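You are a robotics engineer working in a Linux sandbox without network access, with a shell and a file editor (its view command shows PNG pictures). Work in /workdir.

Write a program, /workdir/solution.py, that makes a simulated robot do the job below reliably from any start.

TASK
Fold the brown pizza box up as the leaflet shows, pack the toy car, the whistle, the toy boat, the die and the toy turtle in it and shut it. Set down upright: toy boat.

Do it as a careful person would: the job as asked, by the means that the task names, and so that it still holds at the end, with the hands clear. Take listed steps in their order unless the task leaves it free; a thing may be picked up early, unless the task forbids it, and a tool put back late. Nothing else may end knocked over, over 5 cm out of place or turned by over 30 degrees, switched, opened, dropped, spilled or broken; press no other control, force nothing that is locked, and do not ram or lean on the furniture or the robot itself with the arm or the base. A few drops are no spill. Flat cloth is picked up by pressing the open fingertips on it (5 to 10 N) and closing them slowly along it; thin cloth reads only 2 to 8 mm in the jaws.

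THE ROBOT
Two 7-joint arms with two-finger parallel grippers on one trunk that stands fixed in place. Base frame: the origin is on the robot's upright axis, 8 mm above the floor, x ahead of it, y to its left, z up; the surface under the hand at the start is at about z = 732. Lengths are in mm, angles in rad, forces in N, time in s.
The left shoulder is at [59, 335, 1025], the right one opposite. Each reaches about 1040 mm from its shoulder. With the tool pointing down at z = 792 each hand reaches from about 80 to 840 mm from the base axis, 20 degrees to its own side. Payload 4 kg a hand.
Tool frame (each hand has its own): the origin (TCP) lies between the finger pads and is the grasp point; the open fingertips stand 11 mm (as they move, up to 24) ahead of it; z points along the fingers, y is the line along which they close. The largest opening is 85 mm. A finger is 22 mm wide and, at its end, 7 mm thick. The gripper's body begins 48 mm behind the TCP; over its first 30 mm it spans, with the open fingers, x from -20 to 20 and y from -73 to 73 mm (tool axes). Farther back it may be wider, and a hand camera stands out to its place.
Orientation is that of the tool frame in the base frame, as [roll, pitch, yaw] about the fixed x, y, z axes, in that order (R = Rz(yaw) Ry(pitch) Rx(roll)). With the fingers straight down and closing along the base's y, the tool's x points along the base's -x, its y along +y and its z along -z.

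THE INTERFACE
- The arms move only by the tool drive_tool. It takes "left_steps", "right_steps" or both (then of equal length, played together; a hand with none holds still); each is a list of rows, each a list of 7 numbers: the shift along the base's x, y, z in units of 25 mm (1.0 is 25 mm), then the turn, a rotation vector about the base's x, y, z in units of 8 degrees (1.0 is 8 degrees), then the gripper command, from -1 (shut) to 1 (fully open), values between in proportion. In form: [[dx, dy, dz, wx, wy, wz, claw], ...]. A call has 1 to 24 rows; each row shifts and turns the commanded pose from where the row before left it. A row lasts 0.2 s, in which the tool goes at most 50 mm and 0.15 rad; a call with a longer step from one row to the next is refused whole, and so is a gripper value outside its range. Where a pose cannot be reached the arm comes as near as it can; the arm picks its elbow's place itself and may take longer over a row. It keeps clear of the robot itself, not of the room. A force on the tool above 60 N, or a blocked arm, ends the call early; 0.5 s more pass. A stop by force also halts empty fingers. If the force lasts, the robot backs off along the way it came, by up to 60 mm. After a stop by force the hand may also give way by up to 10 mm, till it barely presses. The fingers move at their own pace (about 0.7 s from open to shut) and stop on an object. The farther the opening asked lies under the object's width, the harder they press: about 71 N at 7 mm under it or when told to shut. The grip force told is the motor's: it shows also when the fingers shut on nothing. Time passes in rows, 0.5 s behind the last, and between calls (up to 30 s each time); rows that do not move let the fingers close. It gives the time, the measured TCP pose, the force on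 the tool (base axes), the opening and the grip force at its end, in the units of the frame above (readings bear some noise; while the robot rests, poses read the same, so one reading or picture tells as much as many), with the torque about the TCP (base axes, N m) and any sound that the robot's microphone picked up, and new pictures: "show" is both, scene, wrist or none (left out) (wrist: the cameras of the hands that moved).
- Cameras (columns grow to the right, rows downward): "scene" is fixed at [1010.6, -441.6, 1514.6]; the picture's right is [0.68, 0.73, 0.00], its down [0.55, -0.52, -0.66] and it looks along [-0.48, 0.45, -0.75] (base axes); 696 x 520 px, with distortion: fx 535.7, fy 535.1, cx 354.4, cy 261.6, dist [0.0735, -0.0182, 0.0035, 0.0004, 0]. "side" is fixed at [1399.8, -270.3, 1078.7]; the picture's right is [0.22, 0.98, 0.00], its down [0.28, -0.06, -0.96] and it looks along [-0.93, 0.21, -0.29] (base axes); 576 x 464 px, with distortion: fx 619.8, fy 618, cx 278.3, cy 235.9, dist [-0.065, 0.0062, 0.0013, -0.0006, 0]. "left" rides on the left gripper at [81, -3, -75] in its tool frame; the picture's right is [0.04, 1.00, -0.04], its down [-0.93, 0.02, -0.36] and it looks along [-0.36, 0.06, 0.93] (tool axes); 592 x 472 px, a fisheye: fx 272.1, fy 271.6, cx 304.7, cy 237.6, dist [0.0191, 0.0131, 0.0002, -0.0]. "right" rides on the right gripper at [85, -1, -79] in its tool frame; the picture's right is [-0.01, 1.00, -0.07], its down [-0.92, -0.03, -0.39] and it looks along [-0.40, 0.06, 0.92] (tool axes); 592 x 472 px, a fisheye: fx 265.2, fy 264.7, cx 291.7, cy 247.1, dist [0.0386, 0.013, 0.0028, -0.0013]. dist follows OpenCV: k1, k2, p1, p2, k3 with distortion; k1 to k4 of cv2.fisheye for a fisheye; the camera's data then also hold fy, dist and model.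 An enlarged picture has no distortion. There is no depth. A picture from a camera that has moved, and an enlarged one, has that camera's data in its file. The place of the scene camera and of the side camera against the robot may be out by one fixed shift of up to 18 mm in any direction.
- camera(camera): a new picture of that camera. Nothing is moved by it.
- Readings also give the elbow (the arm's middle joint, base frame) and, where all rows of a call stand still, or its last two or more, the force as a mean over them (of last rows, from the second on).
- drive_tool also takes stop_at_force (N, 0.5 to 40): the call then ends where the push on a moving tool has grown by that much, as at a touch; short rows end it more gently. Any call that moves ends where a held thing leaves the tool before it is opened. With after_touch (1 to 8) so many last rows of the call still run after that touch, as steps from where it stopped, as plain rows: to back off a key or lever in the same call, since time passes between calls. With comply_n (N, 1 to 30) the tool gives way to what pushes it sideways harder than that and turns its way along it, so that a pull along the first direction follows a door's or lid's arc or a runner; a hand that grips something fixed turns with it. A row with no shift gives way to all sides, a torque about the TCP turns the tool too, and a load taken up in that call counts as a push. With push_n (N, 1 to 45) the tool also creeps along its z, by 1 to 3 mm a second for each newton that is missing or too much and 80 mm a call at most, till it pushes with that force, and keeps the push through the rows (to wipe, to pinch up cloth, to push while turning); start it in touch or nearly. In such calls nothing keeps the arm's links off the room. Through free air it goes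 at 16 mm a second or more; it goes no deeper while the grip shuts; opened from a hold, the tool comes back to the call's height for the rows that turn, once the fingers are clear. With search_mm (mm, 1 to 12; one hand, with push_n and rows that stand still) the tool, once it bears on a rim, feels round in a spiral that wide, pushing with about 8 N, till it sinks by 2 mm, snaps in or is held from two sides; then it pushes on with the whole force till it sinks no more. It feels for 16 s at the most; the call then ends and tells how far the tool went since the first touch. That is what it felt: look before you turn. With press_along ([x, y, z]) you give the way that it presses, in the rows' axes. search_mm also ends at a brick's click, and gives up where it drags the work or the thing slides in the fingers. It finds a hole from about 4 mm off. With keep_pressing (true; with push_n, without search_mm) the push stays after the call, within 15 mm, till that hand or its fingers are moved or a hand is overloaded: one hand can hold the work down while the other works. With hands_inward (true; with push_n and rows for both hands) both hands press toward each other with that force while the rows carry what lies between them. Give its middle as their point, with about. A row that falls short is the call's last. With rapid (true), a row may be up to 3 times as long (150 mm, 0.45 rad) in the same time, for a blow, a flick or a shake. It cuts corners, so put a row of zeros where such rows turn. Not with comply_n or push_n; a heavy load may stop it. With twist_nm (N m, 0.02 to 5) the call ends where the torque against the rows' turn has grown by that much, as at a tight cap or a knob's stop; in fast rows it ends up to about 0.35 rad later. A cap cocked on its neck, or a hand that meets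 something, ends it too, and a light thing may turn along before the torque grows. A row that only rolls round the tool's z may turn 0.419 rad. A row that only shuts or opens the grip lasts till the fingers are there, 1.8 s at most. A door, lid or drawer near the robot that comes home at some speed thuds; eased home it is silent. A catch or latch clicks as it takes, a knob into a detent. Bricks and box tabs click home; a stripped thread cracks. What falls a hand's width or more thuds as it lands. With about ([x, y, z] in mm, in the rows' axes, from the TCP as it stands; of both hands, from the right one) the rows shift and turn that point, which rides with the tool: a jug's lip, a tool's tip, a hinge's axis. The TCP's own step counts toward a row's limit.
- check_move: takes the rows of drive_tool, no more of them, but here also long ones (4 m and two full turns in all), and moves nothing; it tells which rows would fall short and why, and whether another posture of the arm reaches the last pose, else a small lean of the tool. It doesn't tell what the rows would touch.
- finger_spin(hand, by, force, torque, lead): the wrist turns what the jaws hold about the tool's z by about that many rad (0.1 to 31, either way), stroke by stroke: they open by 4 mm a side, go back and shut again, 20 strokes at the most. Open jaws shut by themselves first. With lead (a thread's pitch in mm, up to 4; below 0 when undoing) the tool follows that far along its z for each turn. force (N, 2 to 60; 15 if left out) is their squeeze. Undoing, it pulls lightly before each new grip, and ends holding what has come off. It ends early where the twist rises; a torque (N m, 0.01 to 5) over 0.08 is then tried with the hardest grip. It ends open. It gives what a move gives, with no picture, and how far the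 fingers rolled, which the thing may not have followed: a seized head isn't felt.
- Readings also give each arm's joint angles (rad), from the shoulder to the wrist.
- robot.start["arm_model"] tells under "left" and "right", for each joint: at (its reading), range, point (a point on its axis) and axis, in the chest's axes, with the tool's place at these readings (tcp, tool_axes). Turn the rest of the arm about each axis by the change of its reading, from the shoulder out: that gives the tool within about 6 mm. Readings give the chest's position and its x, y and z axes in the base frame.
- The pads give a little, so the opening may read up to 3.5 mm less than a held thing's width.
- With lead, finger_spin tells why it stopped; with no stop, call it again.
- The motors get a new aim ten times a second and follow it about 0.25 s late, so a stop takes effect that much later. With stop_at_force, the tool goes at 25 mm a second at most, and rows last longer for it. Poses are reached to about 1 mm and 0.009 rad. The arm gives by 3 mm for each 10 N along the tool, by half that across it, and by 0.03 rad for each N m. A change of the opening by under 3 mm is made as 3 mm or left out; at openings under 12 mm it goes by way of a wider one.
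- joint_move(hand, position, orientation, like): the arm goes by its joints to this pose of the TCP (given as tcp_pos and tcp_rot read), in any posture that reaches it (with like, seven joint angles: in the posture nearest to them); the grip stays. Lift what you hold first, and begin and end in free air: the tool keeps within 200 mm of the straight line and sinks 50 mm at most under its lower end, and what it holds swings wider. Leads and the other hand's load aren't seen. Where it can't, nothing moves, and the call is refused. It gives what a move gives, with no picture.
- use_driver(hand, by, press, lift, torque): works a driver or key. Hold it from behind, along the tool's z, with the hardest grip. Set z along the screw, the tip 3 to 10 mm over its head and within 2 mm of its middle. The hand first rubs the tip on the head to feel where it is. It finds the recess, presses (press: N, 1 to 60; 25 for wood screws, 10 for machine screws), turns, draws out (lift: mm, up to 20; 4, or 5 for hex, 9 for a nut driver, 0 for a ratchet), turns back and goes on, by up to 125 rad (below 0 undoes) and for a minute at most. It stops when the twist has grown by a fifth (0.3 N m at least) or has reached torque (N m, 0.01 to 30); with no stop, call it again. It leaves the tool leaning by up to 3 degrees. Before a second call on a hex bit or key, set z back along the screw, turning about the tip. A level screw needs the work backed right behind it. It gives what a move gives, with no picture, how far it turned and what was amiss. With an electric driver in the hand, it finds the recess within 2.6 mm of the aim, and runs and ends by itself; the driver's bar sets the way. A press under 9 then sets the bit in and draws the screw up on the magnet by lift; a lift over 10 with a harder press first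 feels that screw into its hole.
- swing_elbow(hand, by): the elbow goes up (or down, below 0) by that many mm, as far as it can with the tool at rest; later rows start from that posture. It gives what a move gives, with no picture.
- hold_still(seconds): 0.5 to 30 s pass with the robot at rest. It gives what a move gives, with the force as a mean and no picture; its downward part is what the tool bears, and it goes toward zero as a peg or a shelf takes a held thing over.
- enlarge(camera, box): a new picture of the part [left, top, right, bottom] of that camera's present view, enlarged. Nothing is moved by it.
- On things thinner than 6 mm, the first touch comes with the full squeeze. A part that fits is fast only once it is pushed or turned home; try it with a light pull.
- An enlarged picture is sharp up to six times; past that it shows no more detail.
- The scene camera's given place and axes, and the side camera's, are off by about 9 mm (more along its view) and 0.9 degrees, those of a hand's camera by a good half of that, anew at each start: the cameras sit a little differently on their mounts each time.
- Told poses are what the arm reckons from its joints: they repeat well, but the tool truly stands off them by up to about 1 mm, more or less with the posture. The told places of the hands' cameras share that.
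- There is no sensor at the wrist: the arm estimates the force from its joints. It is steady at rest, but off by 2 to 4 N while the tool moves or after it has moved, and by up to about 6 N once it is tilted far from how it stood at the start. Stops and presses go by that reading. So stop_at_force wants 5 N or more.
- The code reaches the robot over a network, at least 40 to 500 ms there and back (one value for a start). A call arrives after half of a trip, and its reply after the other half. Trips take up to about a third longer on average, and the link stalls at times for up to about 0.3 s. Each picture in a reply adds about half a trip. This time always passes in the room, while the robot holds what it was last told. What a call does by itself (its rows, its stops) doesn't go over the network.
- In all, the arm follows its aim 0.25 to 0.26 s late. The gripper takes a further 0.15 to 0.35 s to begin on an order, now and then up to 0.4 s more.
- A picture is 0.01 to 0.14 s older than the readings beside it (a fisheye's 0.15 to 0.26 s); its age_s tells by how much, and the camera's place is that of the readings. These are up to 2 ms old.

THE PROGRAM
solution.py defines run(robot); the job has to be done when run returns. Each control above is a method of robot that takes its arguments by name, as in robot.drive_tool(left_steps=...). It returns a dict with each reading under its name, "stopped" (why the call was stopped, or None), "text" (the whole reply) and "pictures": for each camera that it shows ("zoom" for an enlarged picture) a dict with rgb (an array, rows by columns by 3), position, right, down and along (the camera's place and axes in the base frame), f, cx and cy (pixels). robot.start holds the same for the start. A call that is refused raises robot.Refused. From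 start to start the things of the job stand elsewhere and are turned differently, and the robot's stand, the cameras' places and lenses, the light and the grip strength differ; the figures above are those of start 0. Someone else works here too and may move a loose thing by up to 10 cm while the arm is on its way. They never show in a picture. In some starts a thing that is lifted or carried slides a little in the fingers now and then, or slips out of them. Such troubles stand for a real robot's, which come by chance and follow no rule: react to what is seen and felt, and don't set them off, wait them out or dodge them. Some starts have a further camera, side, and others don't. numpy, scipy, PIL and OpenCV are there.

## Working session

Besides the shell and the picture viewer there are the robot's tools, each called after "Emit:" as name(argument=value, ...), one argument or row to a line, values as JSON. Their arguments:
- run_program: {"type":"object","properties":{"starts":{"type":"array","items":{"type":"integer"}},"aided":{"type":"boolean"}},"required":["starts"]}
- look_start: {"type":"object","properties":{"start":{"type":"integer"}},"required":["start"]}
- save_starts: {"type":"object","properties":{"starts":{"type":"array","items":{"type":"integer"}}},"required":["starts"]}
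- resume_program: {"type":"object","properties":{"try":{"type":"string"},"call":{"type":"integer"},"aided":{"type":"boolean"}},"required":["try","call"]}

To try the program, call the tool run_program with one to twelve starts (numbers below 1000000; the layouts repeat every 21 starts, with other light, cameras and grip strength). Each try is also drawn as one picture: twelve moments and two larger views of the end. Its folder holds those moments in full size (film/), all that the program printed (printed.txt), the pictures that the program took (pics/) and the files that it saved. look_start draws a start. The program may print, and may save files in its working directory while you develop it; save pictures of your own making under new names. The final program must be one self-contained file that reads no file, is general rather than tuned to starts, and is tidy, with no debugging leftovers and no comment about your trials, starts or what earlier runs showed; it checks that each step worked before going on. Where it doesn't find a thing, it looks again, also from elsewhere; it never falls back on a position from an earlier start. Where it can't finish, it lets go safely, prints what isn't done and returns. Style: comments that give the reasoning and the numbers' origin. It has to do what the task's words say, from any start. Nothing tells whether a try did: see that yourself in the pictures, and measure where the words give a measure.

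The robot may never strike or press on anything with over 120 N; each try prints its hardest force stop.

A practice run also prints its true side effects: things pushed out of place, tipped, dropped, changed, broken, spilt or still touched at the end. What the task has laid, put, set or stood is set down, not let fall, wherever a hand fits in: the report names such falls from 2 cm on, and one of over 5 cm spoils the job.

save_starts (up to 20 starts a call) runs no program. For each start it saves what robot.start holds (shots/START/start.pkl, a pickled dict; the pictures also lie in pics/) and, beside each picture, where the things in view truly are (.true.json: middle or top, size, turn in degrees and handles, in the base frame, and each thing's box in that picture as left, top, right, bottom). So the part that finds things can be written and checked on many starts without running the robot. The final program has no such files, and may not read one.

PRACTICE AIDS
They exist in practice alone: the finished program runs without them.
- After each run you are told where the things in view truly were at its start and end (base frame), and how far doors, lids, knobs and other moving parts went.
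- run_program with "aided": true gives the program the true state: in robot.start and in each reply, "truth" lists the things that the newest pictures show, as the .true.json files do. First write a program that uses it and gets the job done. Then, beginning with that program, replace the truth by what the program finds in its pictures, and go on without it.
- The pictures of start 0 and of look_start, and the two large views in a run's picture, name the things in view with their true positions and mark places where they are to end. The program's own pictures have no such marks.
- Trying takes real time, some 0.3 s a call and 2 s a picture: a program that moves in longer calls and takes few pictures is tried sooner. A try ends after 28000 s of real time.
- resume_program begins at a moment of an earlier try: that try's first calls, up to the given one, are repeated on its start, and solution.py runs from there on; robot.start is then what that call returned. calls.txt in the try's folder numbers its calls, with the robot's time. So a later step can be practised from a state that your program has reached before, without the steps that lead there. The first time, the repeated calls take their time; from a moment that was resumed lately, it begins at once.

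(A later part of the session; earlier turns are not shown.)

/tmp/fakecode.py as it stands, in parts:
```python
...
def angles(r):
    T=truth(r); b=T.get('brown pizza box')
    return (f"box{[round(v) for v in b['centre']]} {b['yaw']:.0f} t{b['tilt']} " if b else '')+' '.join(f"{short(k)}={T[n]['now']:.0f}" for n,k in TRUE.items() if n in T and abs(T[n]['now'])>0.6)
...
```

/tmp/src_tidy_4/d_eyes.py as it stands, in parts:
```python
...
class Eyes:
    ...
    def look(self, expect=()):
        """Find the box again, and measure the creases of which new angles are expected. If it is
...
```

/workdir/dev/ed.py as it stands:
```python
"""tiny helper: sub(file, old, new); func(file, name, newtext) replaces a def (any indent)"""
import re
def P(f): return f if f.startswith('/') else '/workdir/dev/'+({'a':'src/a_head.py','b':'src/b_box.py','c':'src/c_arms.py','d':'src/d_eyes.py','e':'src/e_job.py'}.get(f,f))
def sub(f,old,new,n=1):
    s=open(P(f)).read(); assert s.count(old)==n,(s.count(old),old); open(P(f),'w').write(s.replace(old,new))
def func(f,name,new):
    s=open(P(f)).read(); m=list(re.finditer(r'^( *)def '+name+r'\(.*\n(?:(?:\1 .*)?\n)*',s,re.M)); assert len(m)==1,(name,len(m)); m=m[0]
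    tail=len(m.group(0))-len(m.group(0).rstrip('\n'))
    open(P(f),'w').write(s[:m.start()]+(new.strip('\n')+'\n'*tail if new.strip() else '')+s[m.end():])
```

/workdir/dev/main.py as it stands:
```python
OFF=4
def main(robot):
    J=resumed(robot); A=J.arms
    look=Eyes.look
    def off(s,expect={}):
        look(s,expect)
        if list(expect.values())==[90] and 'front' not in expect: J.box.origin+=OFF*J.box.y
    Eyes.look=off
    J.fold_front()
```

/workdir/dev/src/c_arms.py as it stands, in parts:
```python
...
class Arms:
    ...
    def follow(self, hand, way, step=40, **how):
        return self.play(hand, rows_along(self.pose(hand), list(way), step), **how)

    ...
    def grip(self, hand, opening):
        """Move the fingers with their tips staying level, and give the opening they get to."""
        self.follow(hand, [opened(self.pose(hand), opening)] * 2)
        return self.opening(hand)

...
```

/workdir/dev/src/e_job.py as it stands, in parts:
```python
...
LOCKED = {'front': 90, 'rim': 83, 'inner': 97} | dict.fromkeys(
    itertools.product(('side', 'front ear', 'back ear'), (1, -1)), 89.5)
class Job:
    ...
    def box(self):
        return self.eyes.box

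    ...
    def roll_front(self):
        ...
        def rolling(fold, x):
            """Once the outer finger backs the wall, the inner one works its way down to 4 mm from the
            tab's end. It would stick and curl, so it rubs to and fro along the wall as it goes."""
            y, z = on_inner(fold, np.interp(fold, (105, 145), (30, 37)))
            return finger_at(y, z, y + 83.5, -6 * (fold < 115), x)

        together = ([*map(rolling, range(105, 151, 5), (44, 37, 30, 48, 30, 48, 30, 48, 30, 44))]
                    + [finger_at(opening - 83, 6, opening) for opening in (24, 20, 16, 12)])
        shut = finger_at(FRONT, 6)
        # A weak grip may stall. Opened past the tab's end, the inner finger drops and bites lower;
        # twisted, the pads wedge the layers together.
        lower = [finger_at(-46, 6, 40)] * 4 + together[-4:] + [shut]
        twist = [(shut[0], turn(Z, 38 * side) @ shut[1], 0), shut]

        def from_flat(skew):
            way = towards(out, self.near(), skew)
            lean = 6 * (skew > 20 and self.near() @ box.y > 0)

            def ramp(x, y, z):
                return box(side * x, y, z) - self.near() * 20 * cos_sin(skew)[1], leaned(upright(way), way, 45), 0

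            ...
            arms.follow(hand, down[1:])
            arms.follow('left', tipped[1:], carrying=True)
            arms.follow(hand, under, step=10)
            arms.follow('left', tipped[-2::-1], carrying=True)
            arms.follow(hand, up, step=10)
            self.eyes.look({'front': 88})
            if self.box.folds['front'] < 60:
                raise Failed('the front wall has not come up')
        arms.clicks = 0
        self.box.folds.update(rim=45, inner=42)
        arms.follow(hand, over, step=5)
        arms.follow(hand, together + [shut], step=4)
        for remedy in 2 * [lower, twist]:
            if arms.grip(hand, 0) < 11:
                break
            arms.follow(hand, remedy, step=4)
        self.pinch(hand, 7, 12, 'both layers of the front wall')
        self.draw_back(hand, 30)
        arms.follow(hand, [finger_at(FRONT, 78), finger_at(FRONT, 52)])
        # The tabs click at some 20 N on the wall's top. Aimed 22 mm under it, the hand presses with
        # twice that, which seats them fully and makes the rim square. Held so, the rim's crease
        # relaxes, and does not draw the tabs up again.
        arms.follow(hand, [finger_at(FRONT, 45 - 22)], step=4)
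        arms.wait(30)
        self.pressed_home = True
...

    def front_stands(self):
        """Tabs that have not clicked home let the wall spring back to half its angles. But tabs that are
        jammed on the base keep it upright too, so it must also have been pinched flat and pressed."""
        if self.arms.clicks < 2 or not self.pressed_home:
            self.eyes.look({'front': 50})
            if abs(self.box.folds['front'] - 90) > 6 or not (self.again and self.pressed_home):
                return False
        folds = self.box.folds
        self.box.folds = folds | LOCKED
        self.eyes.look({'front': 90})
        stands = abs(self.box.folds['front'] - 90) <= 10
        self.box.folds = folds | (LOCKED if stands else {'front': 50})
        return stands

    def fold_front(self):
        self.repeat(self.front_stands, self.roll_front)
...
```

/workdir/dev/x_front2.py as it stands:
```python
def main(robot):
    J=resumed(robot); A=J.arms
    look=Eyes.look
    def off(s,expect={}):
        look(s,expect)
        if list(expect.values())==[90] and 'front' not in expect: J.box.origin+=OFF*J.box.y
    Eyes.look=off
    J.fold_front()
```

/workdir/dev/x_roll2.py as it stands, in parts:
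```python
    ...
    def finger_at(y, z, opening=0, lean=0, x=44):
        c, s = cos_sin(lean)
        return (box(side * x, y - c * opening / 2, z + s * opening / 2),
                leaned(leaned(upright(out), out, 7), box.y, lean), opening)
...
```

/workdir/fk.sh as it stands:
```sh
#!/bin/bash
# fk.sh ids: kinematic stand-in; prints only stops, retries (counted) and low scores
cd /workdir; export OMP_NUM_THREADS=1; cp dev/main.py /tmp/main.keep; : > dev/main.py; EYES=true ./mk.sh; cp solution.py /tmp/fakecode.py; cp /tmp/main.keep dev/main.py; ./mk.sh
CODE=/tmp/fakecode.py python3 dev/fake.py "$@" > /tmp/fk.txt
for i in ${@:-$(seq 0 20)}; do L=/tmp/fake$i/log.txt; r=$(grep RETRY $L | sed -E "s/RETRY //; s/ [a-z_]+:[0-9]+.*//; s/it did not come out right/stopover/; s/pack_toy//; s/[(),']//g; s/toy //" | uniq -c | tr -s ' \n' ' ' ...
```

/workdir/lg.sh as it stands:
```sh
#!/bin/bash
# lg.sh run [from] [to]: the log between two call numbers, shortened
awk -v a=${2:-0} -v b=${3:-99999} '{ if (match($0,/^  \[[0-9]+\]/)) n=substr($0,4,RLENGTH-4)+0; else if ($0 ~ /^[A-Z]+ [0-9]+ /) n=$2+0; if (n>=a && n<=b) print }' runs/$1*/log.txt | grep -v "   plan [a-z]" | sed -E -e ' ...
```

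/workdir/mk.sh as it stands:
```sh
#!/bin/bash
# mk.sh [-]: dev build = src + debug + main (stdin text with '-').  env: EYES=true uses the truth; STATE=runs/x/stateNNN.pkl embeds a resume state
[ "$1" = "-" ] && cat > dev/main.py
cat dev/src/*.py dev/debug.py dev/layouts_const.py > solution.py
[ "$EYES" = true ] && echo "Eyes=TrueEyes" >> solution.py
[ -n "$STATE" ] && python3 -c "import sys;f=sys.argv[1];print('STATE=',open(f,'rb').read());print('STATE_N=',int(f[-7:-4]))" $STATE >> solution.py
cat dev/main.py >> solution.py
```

```bash
cd /workdir; ./lg.sh 102_start7363 181 300 | sed -E 's/ (s|fe|be)[+-]=[0-9]+//g; s/roll_front<fold_front/rf/' | grep -vE "press_base|stand_aside|draw_back<let_go" | cut -c1-190 | head -40
```

```text
 [181] rf r [44.5 -74.4 6.5] err [0.6 1.1 0.5] F [0.6 2.1 0.8] g 28.9 box[567, -138, 742] -65 t1 fr=88 ri=32 in=116 ba=1
 [182] rf r [43.9 -74.8 5.8] err [-0.1 0.7 -0.2] F [0.1 3.5 0.8] g 27.9 box[567, -138, 741] -65 t1 fr=88 ri=30 in=119 ba=1
 [183] rf r [44.4 -73.4 7.2] err [0.5 2.1 1.2] F [1.9 4.8 -2.3] g 37.6 box[567, -138, 742] -64 t1 fr=84 ri=19 in=113 ba=1
 [184] rf r [44.5 -73.5 7.2] err [0.6 2.1 1.2] F [1.9 4.6 -2.2] g 37.6 box[567, -138, 742] -64 t1 fr=84 ri=18 in=113 ba=1
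 [185] rf r [44.7 -75.1 6.8] err [0.8 0.4 0.8] F [2.7 2.1 -0.8] g 37.2 box[565, -136, 742] -66 t1 fr=84 ri=20 in=115 ba=1
 [186] pinch<roll_front r [44.9 -75.1 6.8] err [0.9 0.5 0.8] F [2.7 1.8 -0.9] g 36.8 box[566, -136, 742] -65 t1 fr=84 ri=19 in=116 ba=1
RETRY roll_front () the right hand did not get hold of both layers of the front wall roll_front:1653 > pinch:1245
 [187] draw_back<clear_hands r [44.4 -75. 5.2] err [0.4 0.5 -0.8] F [1.3 1.1 1.8] g 52.8 box[569, -137, 741] -64 t0 fr=66 ri=27 in=70
 [188] draw_back<clear_hands r [52.2 -75.7 73.8] err [-0.3 -0. -1.6] F [-0.4 1.6 -1. ] g 52.8 box[570, -137, 741] -63 t1 fr=52 ri=27 in=70 ba=1
 [191] hover<park l [-396.8 11.3 319.3] err [1.2 0.2 -0.7] F [-0.4 -0.5 0.1] g 0.0 box[570, -137, 740] -63 t0 fr=52 ri=27 in=70
 [192] hover<park r [239.5 -256.5 248.9] err [-0.5 -0.2 -1.1] F [0. 2.5 -0.8] g 0.0 box[570, -137, 740] -63 t0 fr=52 ri=27 in=70
LOOK 196 331s cpu1 [568. -134.7 738.6] -64.1 ag[54.] err[-2. 2.3] -1.1 fr=90/52 
LOOK 202 340s cpu2 [570.3 -135.4 738.6] -63.8 ag[49. 44.] err[0.3 1.6] -0.8 
LOOK 208 347s cpu0 [569.6 -136. 738.6] -63.8 ag[56.] err[-0.4 1. ] -0.8 
 [209] square_side<roll_front r [114.6 -50.4 68.8] err [-0.4 -0.4 -1.2] F [0.8 -0.4 0.4] g 0.0 box[570, -137, 740] -63 t0 fr=52 ri=27 in=70
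 [210] square_side<roll_front r [114.7 -49.7 69.7] err [-0.3 0.3 -0.3] F [1.2 1.4 -0.9] g 0.0 box[570, -137, 740] -63 t0 fr=52 ri=27 in=70
 [211] let_go<hold_side l [-46.1 -0.5 11.7] err [0.7 0.2 -0.3] F [0.9 -1.1 -0.8] g 0.0 box[570, -137, 740] -63 t0 fr=52 ri=27 in=70
 [215] hold_side<roll_front l [-83.1 30.3 69.5] err [0.4 0.3 -0.5] F [-0.4 -1.2 0.7] g 36.0 box[570, -137, 740] -63 t0 fr=52 ri=27 in=70
LOOK 219 362s cpu0 [569.2 -136.6 738.6] -63.7 ag[59.] err[-0.8 0.4] -0.7 
 [220] hold_side<roll_front l [-81.2 31. 14. ] err [0.6 0.4 -0. ] F [-0.9 -0.5 1.7] g 36.0 box[570, -137, 740] -63 t0 fr=52 ri=27 in=70
 [221] pinch<hold_side l [-81.6 31.4 13.7] err [0.2 0.8 -0.3] F [-1. -0.6 0.7] g 2.9 box[569, -136, 740] -64 t0 fr=52 ri=27 in=70
LOOK 225 367s cpu1 [568.4 -135.7 738.6] -64.0 ag[56.] err[-0.6 0.3] 0.0/90 
 [226] rf r [44. -144.6 100.3] err [-0. 0.4 0.3] F [0.7 1.9 -0.7] g 64.7 box[569, -137, 740] -64 t0 fr=52 ri=27 in=70
 [227] rf r [45.2 -145.2 42.5] err [1.2 -0.2 1.5] F [-0.9 0.2 -0.3] g 64.7 box[569, -136, 740] -64 t0 fr=52 ri=27 in=70
 [228] rf r [44.6 -64.1 36.8] err [0.6 -0.1 1.8] F [0.6 -2.6 1.4] g 65.3 box[570, -136, 740] -63 t0 fr=88 ri=36 in=70
 [231] rf r [43.2 -79.2 8.5] err [-0.8 -1.2 2.5] F [0.1 -1.6 5. ] g 9.6 box[571, -136, 740] -63 t0 fr=91 ri=58 in=121
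 [232] rf r [43.2 -79.1 8.5] err [-0.8 -1.1 2.5] F [-0. -1.4 5. ] g 9.6 box[571, -136, 740] -63 t0 fr=91 ri=59 in=120
 [233] pinch<roll_front r [43.2 -79.1 8.5] err [-0.8 -1.1 2.5] F [0. -1.3 4.9] g 9.6 box[571, -136, 740] -63 t0 fr=91 ri=59 in=120
 [234] draw_back<roll_front r [44.3 -77.4 6.3] err [0.3 0.6 0.3] F [-0.6 2.1 0. ] g 30.8 box[568, -138, 741] -64 t0 fr=88 ri=57 in=98
 [235] draw_back<roll_front r [53.4 -77.6 75.9] err [0.9 0.4 0.4] F [1. 0.6 -1.3] g 30.4 box[569, -136, 740] -63 t0 fr=52 ri=36 in=70
 [236] rf r [44.3 -77.7 52.5] err [0.3 0.3 0.5] F [1. 0.9 0.8] g 0.0 box[569, -137, 740] -64 t0 fr=52 ri=39 in=74
 [237] rf r [44.9 -74.3 43.7] err [0.9 3.7 20.7] F [0.1 -6.5 36.9] g 0.0 box[569, -136, 740] -63 t0 fr=56 ri=37 in=88
 [239] rf r [45.2 -78.1 95.9] err [1.2 -0.1 0.9] F [0.9 0.3 -2.6] g 0.0 box[569, -136, 740] -64 t0 fr=52 ri=36 in=70
LOOK 245 437s cpu1 [569. -135. 738.6] -64.1 ag[54.] err[0. 1.] -0.1 fr=98/52 
RETRY roll_front () it did not come out right 
 [246] draw_back<clear_hands l [-80.3 30.5 153.7] err [0.2 0.8 -0.3] F [-0.8 -0.2 -0.3] g 14.8 box[569, -136, 740] -64 t0 fr=52 ri=36 in=70
 [247] hover<park l [-398.1 5.1 319.8] err [-0.4 -0.3 -0.2] F [0.7 -0.4 -0.5] g 0.0 box[569, -136, 740] -64 t0 fr=52 ri=36 in=70
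 [248] hover<park r [245.5 -251.3 250.7] err [0.8 0. 0.7] F [0.1 3.5 0.5] g 0.0 box[569, -136, 740] -64 t0 fr=52 ri=36 in=70
LOOK 252 446s cpu1 [568.7 -135.2 738.6] -64.0 ag[53.] err[-0.3 0.8] -0.0 fr=96/52 
LOOK 256 450s cpu1 [568.4 -135.4 738.6] -64.0 ag[60.] err[-0.6 0.6] -0.0 fr=90/52 
```

```bash
cd /workdir/dev && python3 - <<'E'
from ed import *
sub('e','''        # A weak grip may stall. Opened past the tab's end, the inner finger drops and bites lower;
        # twisted, the pads wedge the layers together.
        lower = [finger_at(-46, 6, 40)] * 4 + together[-4:] + [shut]
''','')
sub('e','''        for remedy in 2 * [lower, twist]:
            if arms.grip(hand, 0) < 11:
                break
            arms.follow(hand, remedy, step=4)
''','''        if arms.grip(hand, 0) > 11:
            arms.follow(hand, twist)   # a weak grip stalls; twisted, the pads wedge the layers together
''')
sub('e','''(105, 145), (30, 37))''','''(105, 145), (30, 36))''')
sub('e','''down to 4 mm from the''','''down to 5 mm from the''')
sub('e','''        arms.clicks = 0
''','')
func('e','front_stands','''
    def front_stands(self):
        """Both tabs must have been heard to click: jammed on the base, they keep the wall upright too.
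        A wall that is not locked springs back to half its angles."""
        folds = self.box.folds
        if self.arms.clicks >= 2 and self.pressed_home:
            self.box.folds = folds | LOCKED
            self.eyes.look({'front': 90})
            if abs(self.box.folds['front'] - 90) <= 10:
                self.box.folds = folds | LOCKED
                return True
        self.box.folds = folds | {'front': 50}
        self.eyes.look()
        return False
''')
E
grep -n "def look" -A62 src/d_eyes.py | head -90; grep -n "folds\['front'\]\|folds\['inner'\]" src/*.py
```

```text
463:    def look(self, expect=()):
464-        """Find the box again, and measure the creases of which new angles are expected. If it is
465-        not where it was left, it is sought as far round as someone may have moved it. A new place
466-        wants better proof than the old one."""
467-        pictures, was, found = self.pictures(self.box(0, 60, 30), 290), self.box, {}
468-        raised = [name for name in ('back', 'lid') if was.folds[name]]
469-        for moved in (False, True):
470-            self.box = Box(was.origin, was.yaw, was.folds | dict(expect))
471-            if moved:
472-                self.seek_box(pictures, 120, 8, range(-36, 37, 3))
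473-            if raised:
474-                self.measure_fold(raised[-1], pictures)
475-            self.seek_box(pictures, 9, 3, range(-3, 4))
476-            self.fit(pictures, (4, 3, 2, 2), raised)
477-            found[self.agreement(pictures) - 0.05 * moved] = self.box
478-            if max(found) > 0.52:
479-                break
480-        self.scores = list(found)  #DEV
481-        self.last = pictures  #DEV
482-        best = found[max(found)]
483-        if max(found) < (0.22 if was.shift_to(best) < 5 else 0.32):
484-            self.box = was
485-            raise Failed('the box is not to be seen')
486-        self.move_box(was, best)
487-        for name in expect:
488-            self.measure_fold(name, pictures)
489-
490-    def seek_toy(self, name, pictures):
491-        """Look for a toy where it was, then as far round as someone may have moved it; or all over
492-        the table, which ends at the leaflet, if it has no place yet. Says whether it is seen."""
493-        was, rolls = self.toys.get(name), (0, 90, -90, 180) if name in self.tumbled - {'die'} else (0,)
494-        score, toy = match_toy(name, rolls, was.foot, pictures, self.box) if was else (0, None)
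495-        if score < 0.7 or np.linalg.norm(toy.foot - was.foot) > 12:
496-            places = grid(was.foot, 150, 3) if was else grid(self.box.origin, 450, 3)
497-            spots = likely_spots(name, places, places[..., 1] < self.leaflet_foot[1] + 60, pictures, self.box)
498-            score, toy = max([(score, toy)] + [match_toy(name, rolls, spot, pictures, self.box) for spot in spots],
499-                             key=lambda match: match[0])
500-        if name == 'toy boat' and rolls[1:] and toy and not toy.roll and not funnel_on_top(toy, pictures, self.box):
501-            score, toy = max((0.8 * score, toy), match_toy(name, rolls[1:], toy.foot, pictures, self.box),
502-                             key=lambda match: match[0])
503-        self.scores = score  #DEV
504-        if score > 0.5:
505-            self.toys[name] = toy
506-        return score > 0.5
507-
508-    def find_toys(self, names):
509-        """Look for these toys, and give the names of those that are not seen."""
510-        feet = [self.toys[name].foot for name in names if name in self.toys] or [self.box.origin]
511-        radius = np.linalg.norm(np.ptp(feet, axis=0)) / 2 + (170 if set(names) <= set(self.toys) else 600)
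512-        pictures = self.pictures((np.min(feet, axis=0) + np.max(feet, axis=0)) / 2, radius)
513-        return [name for name in names if not self.seek_toy(name, pictures)]
514-
src/e_job.py:491:        if box.folds['inner']:
src/e_job.py:502:            if self.box.folds['front'] < 60:
src/e_job.py:528:            if abs(self.box.folds['front'] - 90) <= 10:
```

```bash
cd /workdir/dev && python3 - <<'E'
from ed import *
sub('e','''        self.box.folds = folds | {'front': 50}
        self.eyes.look()
        return False''','''        self.box.folds = folds
        self.eyes.look({'front': 50})
        return False''')
E
cd ..; (echo OFF=4; cat dev/x_front2.py) | STATE=runs/085_start7363/state147.pkl ./mk.sh -
```

```text
(no output)
```

Emit:
resume_program(
  try="085_start7363",
  call=147,
  aided=true,
)

```text
start 7363: the program ran to its end; ended at 348 s after 43 calls; force stops 0; side effects: none; picture: runs/103_start7363/film.png
truly, at the start (base frame, mm): brown pizza box middle [568.0, -135.0, 740.0], turned -62.0 degrees; toy car middle [459.0, 4.0, 750.0], turned -21.0 degrees; brown pizza box inside top [569.0, -134.0, 742.0], turned -62.0 degrees; whistle middle [337.0, -33.0, 748.0], turned -134.0 degrees; toy boat middle [854.0, 75.0, 753.0], turned 43.0 degrees; die middle [668.0, 110.0, 752.0], turned -169.0 degrees; toy turtle middle [886.0, 31.0, 748.0], turned -19.0 degrees; box leaflet middle [592.0, 229.0, 871.0], turned 7.0 degrees; brown pizza box right front ear middle [524.0, -274.0, 740.0], turned to -0.0 degrees (shut 90.0, open 0.0); brown pizza box wall top middle [456.0, -194.0, 740.0], turned to 0.0 degrees (shut 90.0, open 0.0); brown pizza box front wall middle [478.0, -183.0, 740.0], turned to -0.0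 degrees (shut 90.0, open 0.0); brown pizza box inner wall middle [436.0, -205.0, 740.0], turned to 0.0 degrees (shut 90.0, open 0.0); brown pizza box right side middle [616.0, -225.0, 740.0], turned to 0.0 degrees (shut 90.0, open 0.0); brown pizza box left front ear middle [428.0, -94.0, 740.0], turned to -0.0 degrees (shut 90.0, open 0.0); brown pizza box left side middle [519.0, -45.0, 740.0], turned to 0.0 degrees (shut 90.0, open 0.0); brown pizza box left back ear middle [609.0, 3.0, 740.0], turned to 0.0 degrees (shut 90.0, open 0.0)
truly, at the end (base frame, mm): brown pizza box middle [571.0, -137.0, 740.0], turned -63.0 degrees; toy car middle [459.0, 4.0, 750.0], turned -21.0 degrees; brown pizza box inside top [572.0, -136.0, 742.0], turned -63.0 degrees; whistle middle [337.0, -33.0, 748.0], turned -134.0 degrees; toy boat middle [854.0, 75.0, 753.0], turned 43.0 degrees; die middle [668.0, 110.0, 752.0], turned -169.0 degrees; toy turtle middle [886.0, 31.0, 748.0], turned -19.0 degrees; brown pizza box wall top middle [501.0, -172.0, 781.0], turned to 94.6 degrees (shut 90.0, open 0.0); brown pizza box left side middle [534.0, -64.0, 761.0], turned to 89.8 degrees (shut 90.0, open 0.0); brown pizza box right front ear middle [526.0, -222.0, 761.0], turned to 89.5 degrees (shut 90.0, open 0.0); brown pizza box left back ear middle [615.0, -50.0, 761.0], turned to 90.4 degrees (shut 90.0, open 0.0); brown pizza box front wall middle [498.0, -174.0, 761.0], turned to 89.3 degrees (shut 90.0, open 0.0); brown pizza box inner wall middle [504.0, -171.0, 760.0], turned to 84.4 degrees (shut 90.0, open 0.0); brown pizza box right side middle [607.0, -210.0, 761.0], turned to 89.8 degrees (shut 90.0, open 0.0); brown pizza box left front ear middle [476.0, -122.0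, 761.0], turned to 89.5 degrees (shut 90.0, open 0.0); brown pizza box back wall middle [662.0, -91.0, 740.0], turned to -0.2 degrees (shut 90.0, open 0.0)
truly, parts that move: brown pizza box right front ear turns from 90 (shut) to 0 (open) degrees: -0 at the start, -0 to 95.1 on the way, 89.5 at the end; brown pizza box wall top turns from 90 (shut) to 0 (open) degrees: 0 at the start, 0 to 98.2 on the way, 94.6 at the end; brown pizza box front wall turns from 90 (shut) to 0 (open) degrees: -0 at the start, -0 to 90.6 on the way, 89.3 at the end; brown pizza box inner wall turns from 90 (shut) to 0 (open) degrees: 0 at the start, 0 to 99.9 on the way, 84.4 at the end; brown pizza box right side turns from 90 (shut) to 0 (open) degrees: 0 at the start, 0 to 90 on the way, 89.8 at the end; brown pizza box left front ear turns from 90 (shut) to 0 (open) degrees: -0 at the start, -0 to 90 on the way, 89.5 at the end; brown pizza box left side turns from 90 (shut) to 0 (open) degrees: 0 at the start, 0 to 91.1 on the way, 89.8 at the end; brown pizza box left back ear turns from 90 (shut) to 0 (open) degrees: 0 at the start, 0 to 90.5 on the way, 90.4 at the end
```

```bash
cd /workdir; ./lg.sh 103_start7363 168 200 | cut -c1-150 | head -10; ./fk.sh; python3 dev/t20.py lay | cut -c1-200; python3 dev/t20.py rnd
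```

```text
LOOK 171 275s cpu1 [570.4 -136.5 738.6] -63.2 ag[57.] err[-0.6 0.5] -0.2 fr=94/90 
 [173] roll_front<fold_front r [43.6 -64.7 39. ] err [0.2 0.6 0.8] F [1.1 1.1 1. ] g 48.8 box[571, -137, 740] -63 t0 fr=90 ri=88 in=8
 [175] roll_front<fold_front r [39.2 -72.9 12.8] err [-4.2 1.4 6.8] F [-3.3 -2.4 15.6] g 16.0 box[572, -136, 740] -63 t0 fr=89 ri=76 in=93
 [176] roll_front<fold_front r [39.2 -73.1 12.8] err [-4.1 1.2 6.8] F [-3.4 -2.7 15.5] g 15.6 box[572, -136, 740] -63 t0 fr=89 ri=75 in=94
 ! heard: click, click
 [177] roll_front<fold_front r [42.1 -72.1 10.7] err [-1.3 2.1 4.7] F [-1.8 -0.5 8.6] g 10.0 box[577, -137, 741] -62 t0 fr=90 ri=81 in=100 ba=-1
 [178] pinch<roll_front r [42. -72.4 10.7] err [-1.4 1.9 4.7] F [-1.8 -0.3 8.7] g 10.0 box[576, -137, 741] -62 t0 fr=90 ri=81 in=100 ba=-1
 [179] draw_back<roll_front r [43.7 -73.5 5.7] err [0.4 0.8 -0.3] F [1.7 2.9 -0.7] g 30.4 box[570, -137, 741] -64 t0 fr=89 ri=81 in=98
 [180] draw_back<roll_front r [52.1 -73.5 75.3] err [0.2 0.7 -0.2] F [1.2 1.1 -2.9] g 30.4 box[570, -137, 741] -64 t0 fr=89 ri=81 in=98
 [181] roll_front<fold_front r [43.7 -73.7 51.9] err [0.4 0.5 -0.1] F [2. 1.7 -1.6] g 0.0 box[571, -137, 741] -63 t0 fr=89 ri=81 in=98

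(591.0, -122.0) die [858.0, 90.0] [np.int64(124), np.int64(118), np.int64(118), np.int64(118), np.int64(124), np.int64(124)]
(548.0, -139.0) die [863.0, 49.0] [np.int64(76), np.int64(76), np.int64(76), np.int64(76), np.int64(76), np.int64(76)]
(637.0, -212.0) whistle [531.0, -14.0] [np.int64(55), np.int64(55), np.int64(41), np.int64(41), np.int64(75), np.int64(75)]
(637.0, -212.0) die [758.0, -35.0] [np.int64(71), np.int64(60), np.int64(60), np.int64(60), np.int64(68), np.int64(60)]
(614.0, -146.0) whistle [870.0, -20.0] [np.int64(91), np.int64(85), np.int64(85), np.int64(85), np.int64(85), np.int64(77)]
(614.0, -146.0) die [930.0, 40.0] [np.int64(84), np.int64(84), np.int64(84), np.int64(84), np.int64(84), np.int64(84)]
(568.0, -135.0) toy boat [854.0, 75.0] [np.int64(56), np.int64(83), np.int64(69), np.int64(83), np.int64(83), np.int64(83)]
(543.0, -174.0) die [924.0, -46.0] [np.int64(104), np.int64(104), np.int64(104), np.int64(104), np.int64(104), np.int64(104)]
(574.0, -157.0) die [717.0, 36.0] [inf, np.int64(50), inf, np.int64(50), inf, inf]
(644.0, -97.0) toy turtle [874.0, 83.0] [np.int64(64), np.int64(44), np.int64(64), np.int64(64), np.int64(64), np.int64(64)]
[(13, 531), (13, 642), (14, 858), (16, 668), (19, 758), (20, 450), (20, 717), (21, 631), (21, 646), (21, 664), (22, 500), (22, 515), (22, 711), (23, 601), (23, 826), (24, 597), (25, 445), (25, 598), (
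480 ['0/27', '0/44', '0/75']
700 ['0/11', '0/13', '0/41']
800 ['1/8', '0/10', '0/23']
870 ['4/9', '1/17', '0/22']
```

```bash
cd /workdir; OMP_NUM_THREADS=1 python3 dev/t31.py /workdir/dev/src 0 9; cat runs/087_start7370/../086_start7370/log.txt | head -5 | cut -c1-200; sed -n 455,482p runs/084_start7370/calls.txt | awk '{printf "%s:%s ", $1,$4}'; ls runs/085_start7370/state4[5-9]*; ./lg.sh 085_start7370 468 492 | cut -c1-160
```

```text
189 trials; stopped 0 retries 8 put back 0 [] dragged 6
gripper_force: 69.8
right_joint angles: [-0.192, 0.283, 0.136, 1.663, -0.044, 1.204, -1.234]
right_elbow: [175.0, -358.1, 1428.8]
left joints allow a turn about the tool's z of: [4.712, -1.745]
chest position: [-0.4, 0.1, 1024.9]
455:enlarge 456:camera 457:camera 458:drive_tool 459:drive_tool 460:drive_tool 461:drive_tool 462:hold_still 463:enlarge 464:camera 465:camera 466:hold_still 467:enlarge 468:camera 469:camera 470:hold_still 471:enlarge 472:camera 473:camera 474:drive_tool 475:drive_tool 476:hold_still 477:enlarge 478:camera 479:camera 480:drive_tool 481:drive_tool 482:drive_tool runs/085_start7370/state454.pkl
runs/085_start7370/state462.pkl
runs/085_start7370/state470.pkl
runs/085_start7370/state474.pkl
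runs/085_start7370/state478.pkl
runs/085_start7370/state484.pkl
runs/085_start7370/state492.pkl
LOOK 470 843s cpu1 [584.5 -121.3 730.8] 90.2 ag[58.] err[0.5 0.7] 0.2 ba=42/41 
TOYS 474 846s cpu0 die[574. -114.] 0 err[-1. 3.] 0 t0 s0.81 
 packed die [19. 15.]
TOYS 478 849s cpu1 rtle[874. 81.] 52 err[-0. -2.] -2 t0 s0.87 
 [479] hover<park l [362.4 184.3 318.8] err [1.8 1. -1.2] F [-0.4 0. -0.5] g 0.0 box[584, -122, 733] 90 t0 fl=63 w+=90 w-=92
 [480] take_toy<pack_toy r [194.2 -276.7 73. ] err [0.1 -3.5 0.1] F [-1. -0.8 -1.2] g 55.3 box[584, -122, 733] 90 t0 fr=89 ri=82 in=97
TOYS 484 864s cpu1 rtle[874. 81.] 52 err[-0. -2.] -2 t0 s0.87 
 [485] take_toy<pack_toy r [205.5 -297.8 13.6] err [1.2 -2.2 0.7] F [-2.3 -0.2 -2.7] g 55.3 box[584, -122, 733] 90 t0 fr=89 ri=82 in=97 w+=90
 [486] pinch<take_toy r [205.6 -298.2 11.4] err [1.3 -2.7 -0. ] F [-1.3 -0.8 -2.4] g 28.8 box[584, -122, 733] 90 t0 fr=89 ri=82 in=97 w+=90
 [487] take_toy<pack_toy r [195.4 -276. 72.8] err [1.3 -2.7 -0.1] F [-1.8 -0.1 -1.2] g 28.8 box[584, -122, 733] 90 t0 fr=89 ri=82 in=97
 [488] carry<pack_toy r [-28.8 -44.2 77.3] err [1.3 -2.9 0.4] F [0.3 -0.4 -1. ] g 28.8 box[584, -122, 733] 90 t0 fr=89 ri=82 in=97 ba=41
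LOOK 492 877s cpu1 [584.5 -121.4 730.8] 90.0 ag[58.] err[0.5 0.6] -0.0 ba=39/41 
```

```bash
cd /workdir && cat tidy.sh && ls dev/src && wc -l dev/src/*.py
```

```text
#!/bin/bash
# tidy.sh: final build = src without the #DEV lines
cd /workdir; cat dev/src/*.py | grep -v '#DEV' | python3 -c "
import sys,re
s=sys.stdin.read()
s=re.sub(r'\n{4,}','\n\n\n',s)
s=re.sub(r'\n+(# -{20})',r'\n\n\n\1',s)
open('solution.py','w').write(s.rstrip('\n')+'\n')"
python3 -c "import solution" && rm -rf __pycache__; wc solution.py
a_head.py
b_box.py
c_arms.py
d_eyes.py
e_job.py
    84 dev/src/a_head.py
   173 dev/src/b_box.py
   367 dev/src/c_arms.py
   514 dev/src/d_eyes.py
  1101 dev/src/e_job.py
  2239 total
```

```bash
cd /workdir && diff -r /tmp/src_tidy_4 dev/src | head -300
```

```text
diff -r /tmp/src_tidy_4/b_box.py dev/src/b_box.py
140a141,146
>     def flank(self, axis):
>         """Up to what height it has its full length (axis 0) or width (1). Above that it slopes in."""
>         points = (np.vstack(self.parts()) - self.foot) @ turn(Z, self.yaw)
>         out = abs(points[:, axis])
>         return points[out > out.max() - 1, 2].max()
> 
diff -r /tmp/src_tidy_4/c_arms.py dev/src/c_arms.py
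358a359,363
>         # Loads and stops leave the commanded pose known only to some mm. In free air, it shows.
>         tcp, axes = self.measured(hand)
>         if np.linalg.norm(tcp - self.told[hand][0]) > 2 and np.linalg.norm(self.force(hand)) < 8:
>             self.told[hand] = tcp, axes, self.told[hand][2]
>             self.play(hand, rows[-1:], carrying)
diff -r /tmp/src_tidy_4/e_job.py dev/src/e_job.py
18c18,19
<         self.pressed_home, self.again = False, False
---
>         self.pressed_home = False   # whether the last go at the front wall or the lid got that far
>         self.again = False   # whether the present step has been tried before
434c435
<         arms, hand = self.arms, 'right'
---
>         arms, hand, self.pressed_home = self.arms, 'right', False
448,449c449,450
<         def finger_at(y, z, opening=0, lean=0):
<             """The pose with the inner finger's tip there."""
---
>         def finger_at(y, z, opening=0, lean=0, x=44):
>             """The pose with the inner finger's tip there. The tab's middle is at x = 44."""
451c452
<             return (box(side * 44, y - c * opening / 2, z + s * opening / 2),
---
>             return (box(side * x, y - c * opening / 2, z + s * opening / 2),
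454,457c455,463
<         rolling = [on_inner(fold, np.interp(fold, (105, 150), (26, 31))) for fold in range(105, 151, 5)]
<         together = ([finger_at(y, z, y + 83.5, -6 * (i < 2)) for i, (y, z) in enumerate(rolling)]
<                     + [finger_at(opening - 83, 8, opening) for opening in (28, 24, 20, 16, 12)])
<         shut = finger_at(FRONT, 8)
---
>         def rolling(fold, x):
>             """Once the outer finger backs the wall, the inner one works its way down to 5 mm from the
>             tab's end. It would stick and curl, so it rubs to and fro along the wall as it goes."""
>             y, z = on_inner(fold, np.interp(fold, (105, 145), (30, 36)))
>             return finger_at(y, z, y + 83.5, -6 * (fold < 115), x)
> 
>         together = ([*map(rolling, range(105, 151, 5), (44, 37, 30, 48, 30, 48, 30, 48, 30, 44))]
>                     + [finger_at(opening - 83, 6, opening) for opening in (24, 20, 16, 12)])
>         shut = finger_at(FRONT, 6)
469,470c475,476
<             astride = ([finger_at(*on_inner(100), opening, 12) for opening in range(0, 45, 4)]
<                        + [finger_at(*on_inner(100), 44, less) for less in (6, 0, -6)])
---
>             astride = ([finger_at(*on_inner(100, 30), opening, 12) for opening in range(0, 49, 4)]
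>                        + [finger_at(*on_inner(100, 30), 48, less) for less in (6, 0, -6)])
475c481
<                     + [finger_at(*on_inner(80), 0, 6)] + astride,
---
>                     + [finger_at(*on_inner(80, 28), 0, 6)] + astride,
498d503
<         arms.clicks = 0
511a517
>         self.pressed_home = True
516,520c522,523
<         """Tabs that have not clicked home let the wall spring back to half its angles."""
<         if self.arms.clicks < 2:
<             self.eyes.look({'front': 50})
<             if abs(self.box.folds['front'] - 90) > 6 or not self.again:
<                 return False
---
>         """Both tabs must have been heard to click: jammed on the base, they keep the wall upright too.
>         A wall that is not locked springs back to half its angles."""
522,526c525,533
<         self.box.folds = folds | LOCKED
<         self.eyes.look({'front': 90})
<         stands = abs(self.box.folds['front'] - 90) <= 10
<         self.box.folds = folds | (LOCKED if stands else {'front': 50})
<         return stands
---
>         if self.arms.clicks >= 2 and self.pressed_home:
>             self.box.folds = folds | LOCKED
>             self.eyes.look({'front': 90})
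>             if abs(self.box.folds['front'] - 90) <= 10:
>                 self.box.folds = folds | LOCKED
>                 return True
>         self.box.folds = folds
>         self.eyes.look({'front': 50})
>         return False
752,755c759,762
<         it within reach, the toy is taken askew, by its ends, or with a lean to the side, as long as
<         that lifts one finger by less than 13 mm: the lowest toy is 18 high. A hold with which it
<         can only be set down at a stopover counts as 40 degrees more of lean. Holds that right a capsized
<         boat come before all others, and lean about as far as they will after."""
---
>         it within reach, the toy is taken askew, by its ends, or with a lean to the side. That lifts one
>         finger, which must still have 5 mm of the toy's flank: on a slope, it squeezes the toy out. A hold
>         with which it can only be set down at a stopover counts as 40 degrees more of lean. Holds that right
>         a capsized boat come before all others, and lean about as far as they will after."""
778c785,786
<             if width * abs(axes[2, 1]) < 13 and self.arms.fits(hand, [above, astride], things) and any(
---
>             lifted = (width + 4) * abs(axes[2, 1])
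>             if lifted < toy.flank(across) - 5 and self.arms.fits(hand, [above, astride], things) and any(
985c993
<         arms, hand = self.arms, 'right'
---
>         arms, hand, self.pressed_home = self.arms, 'right', False
```

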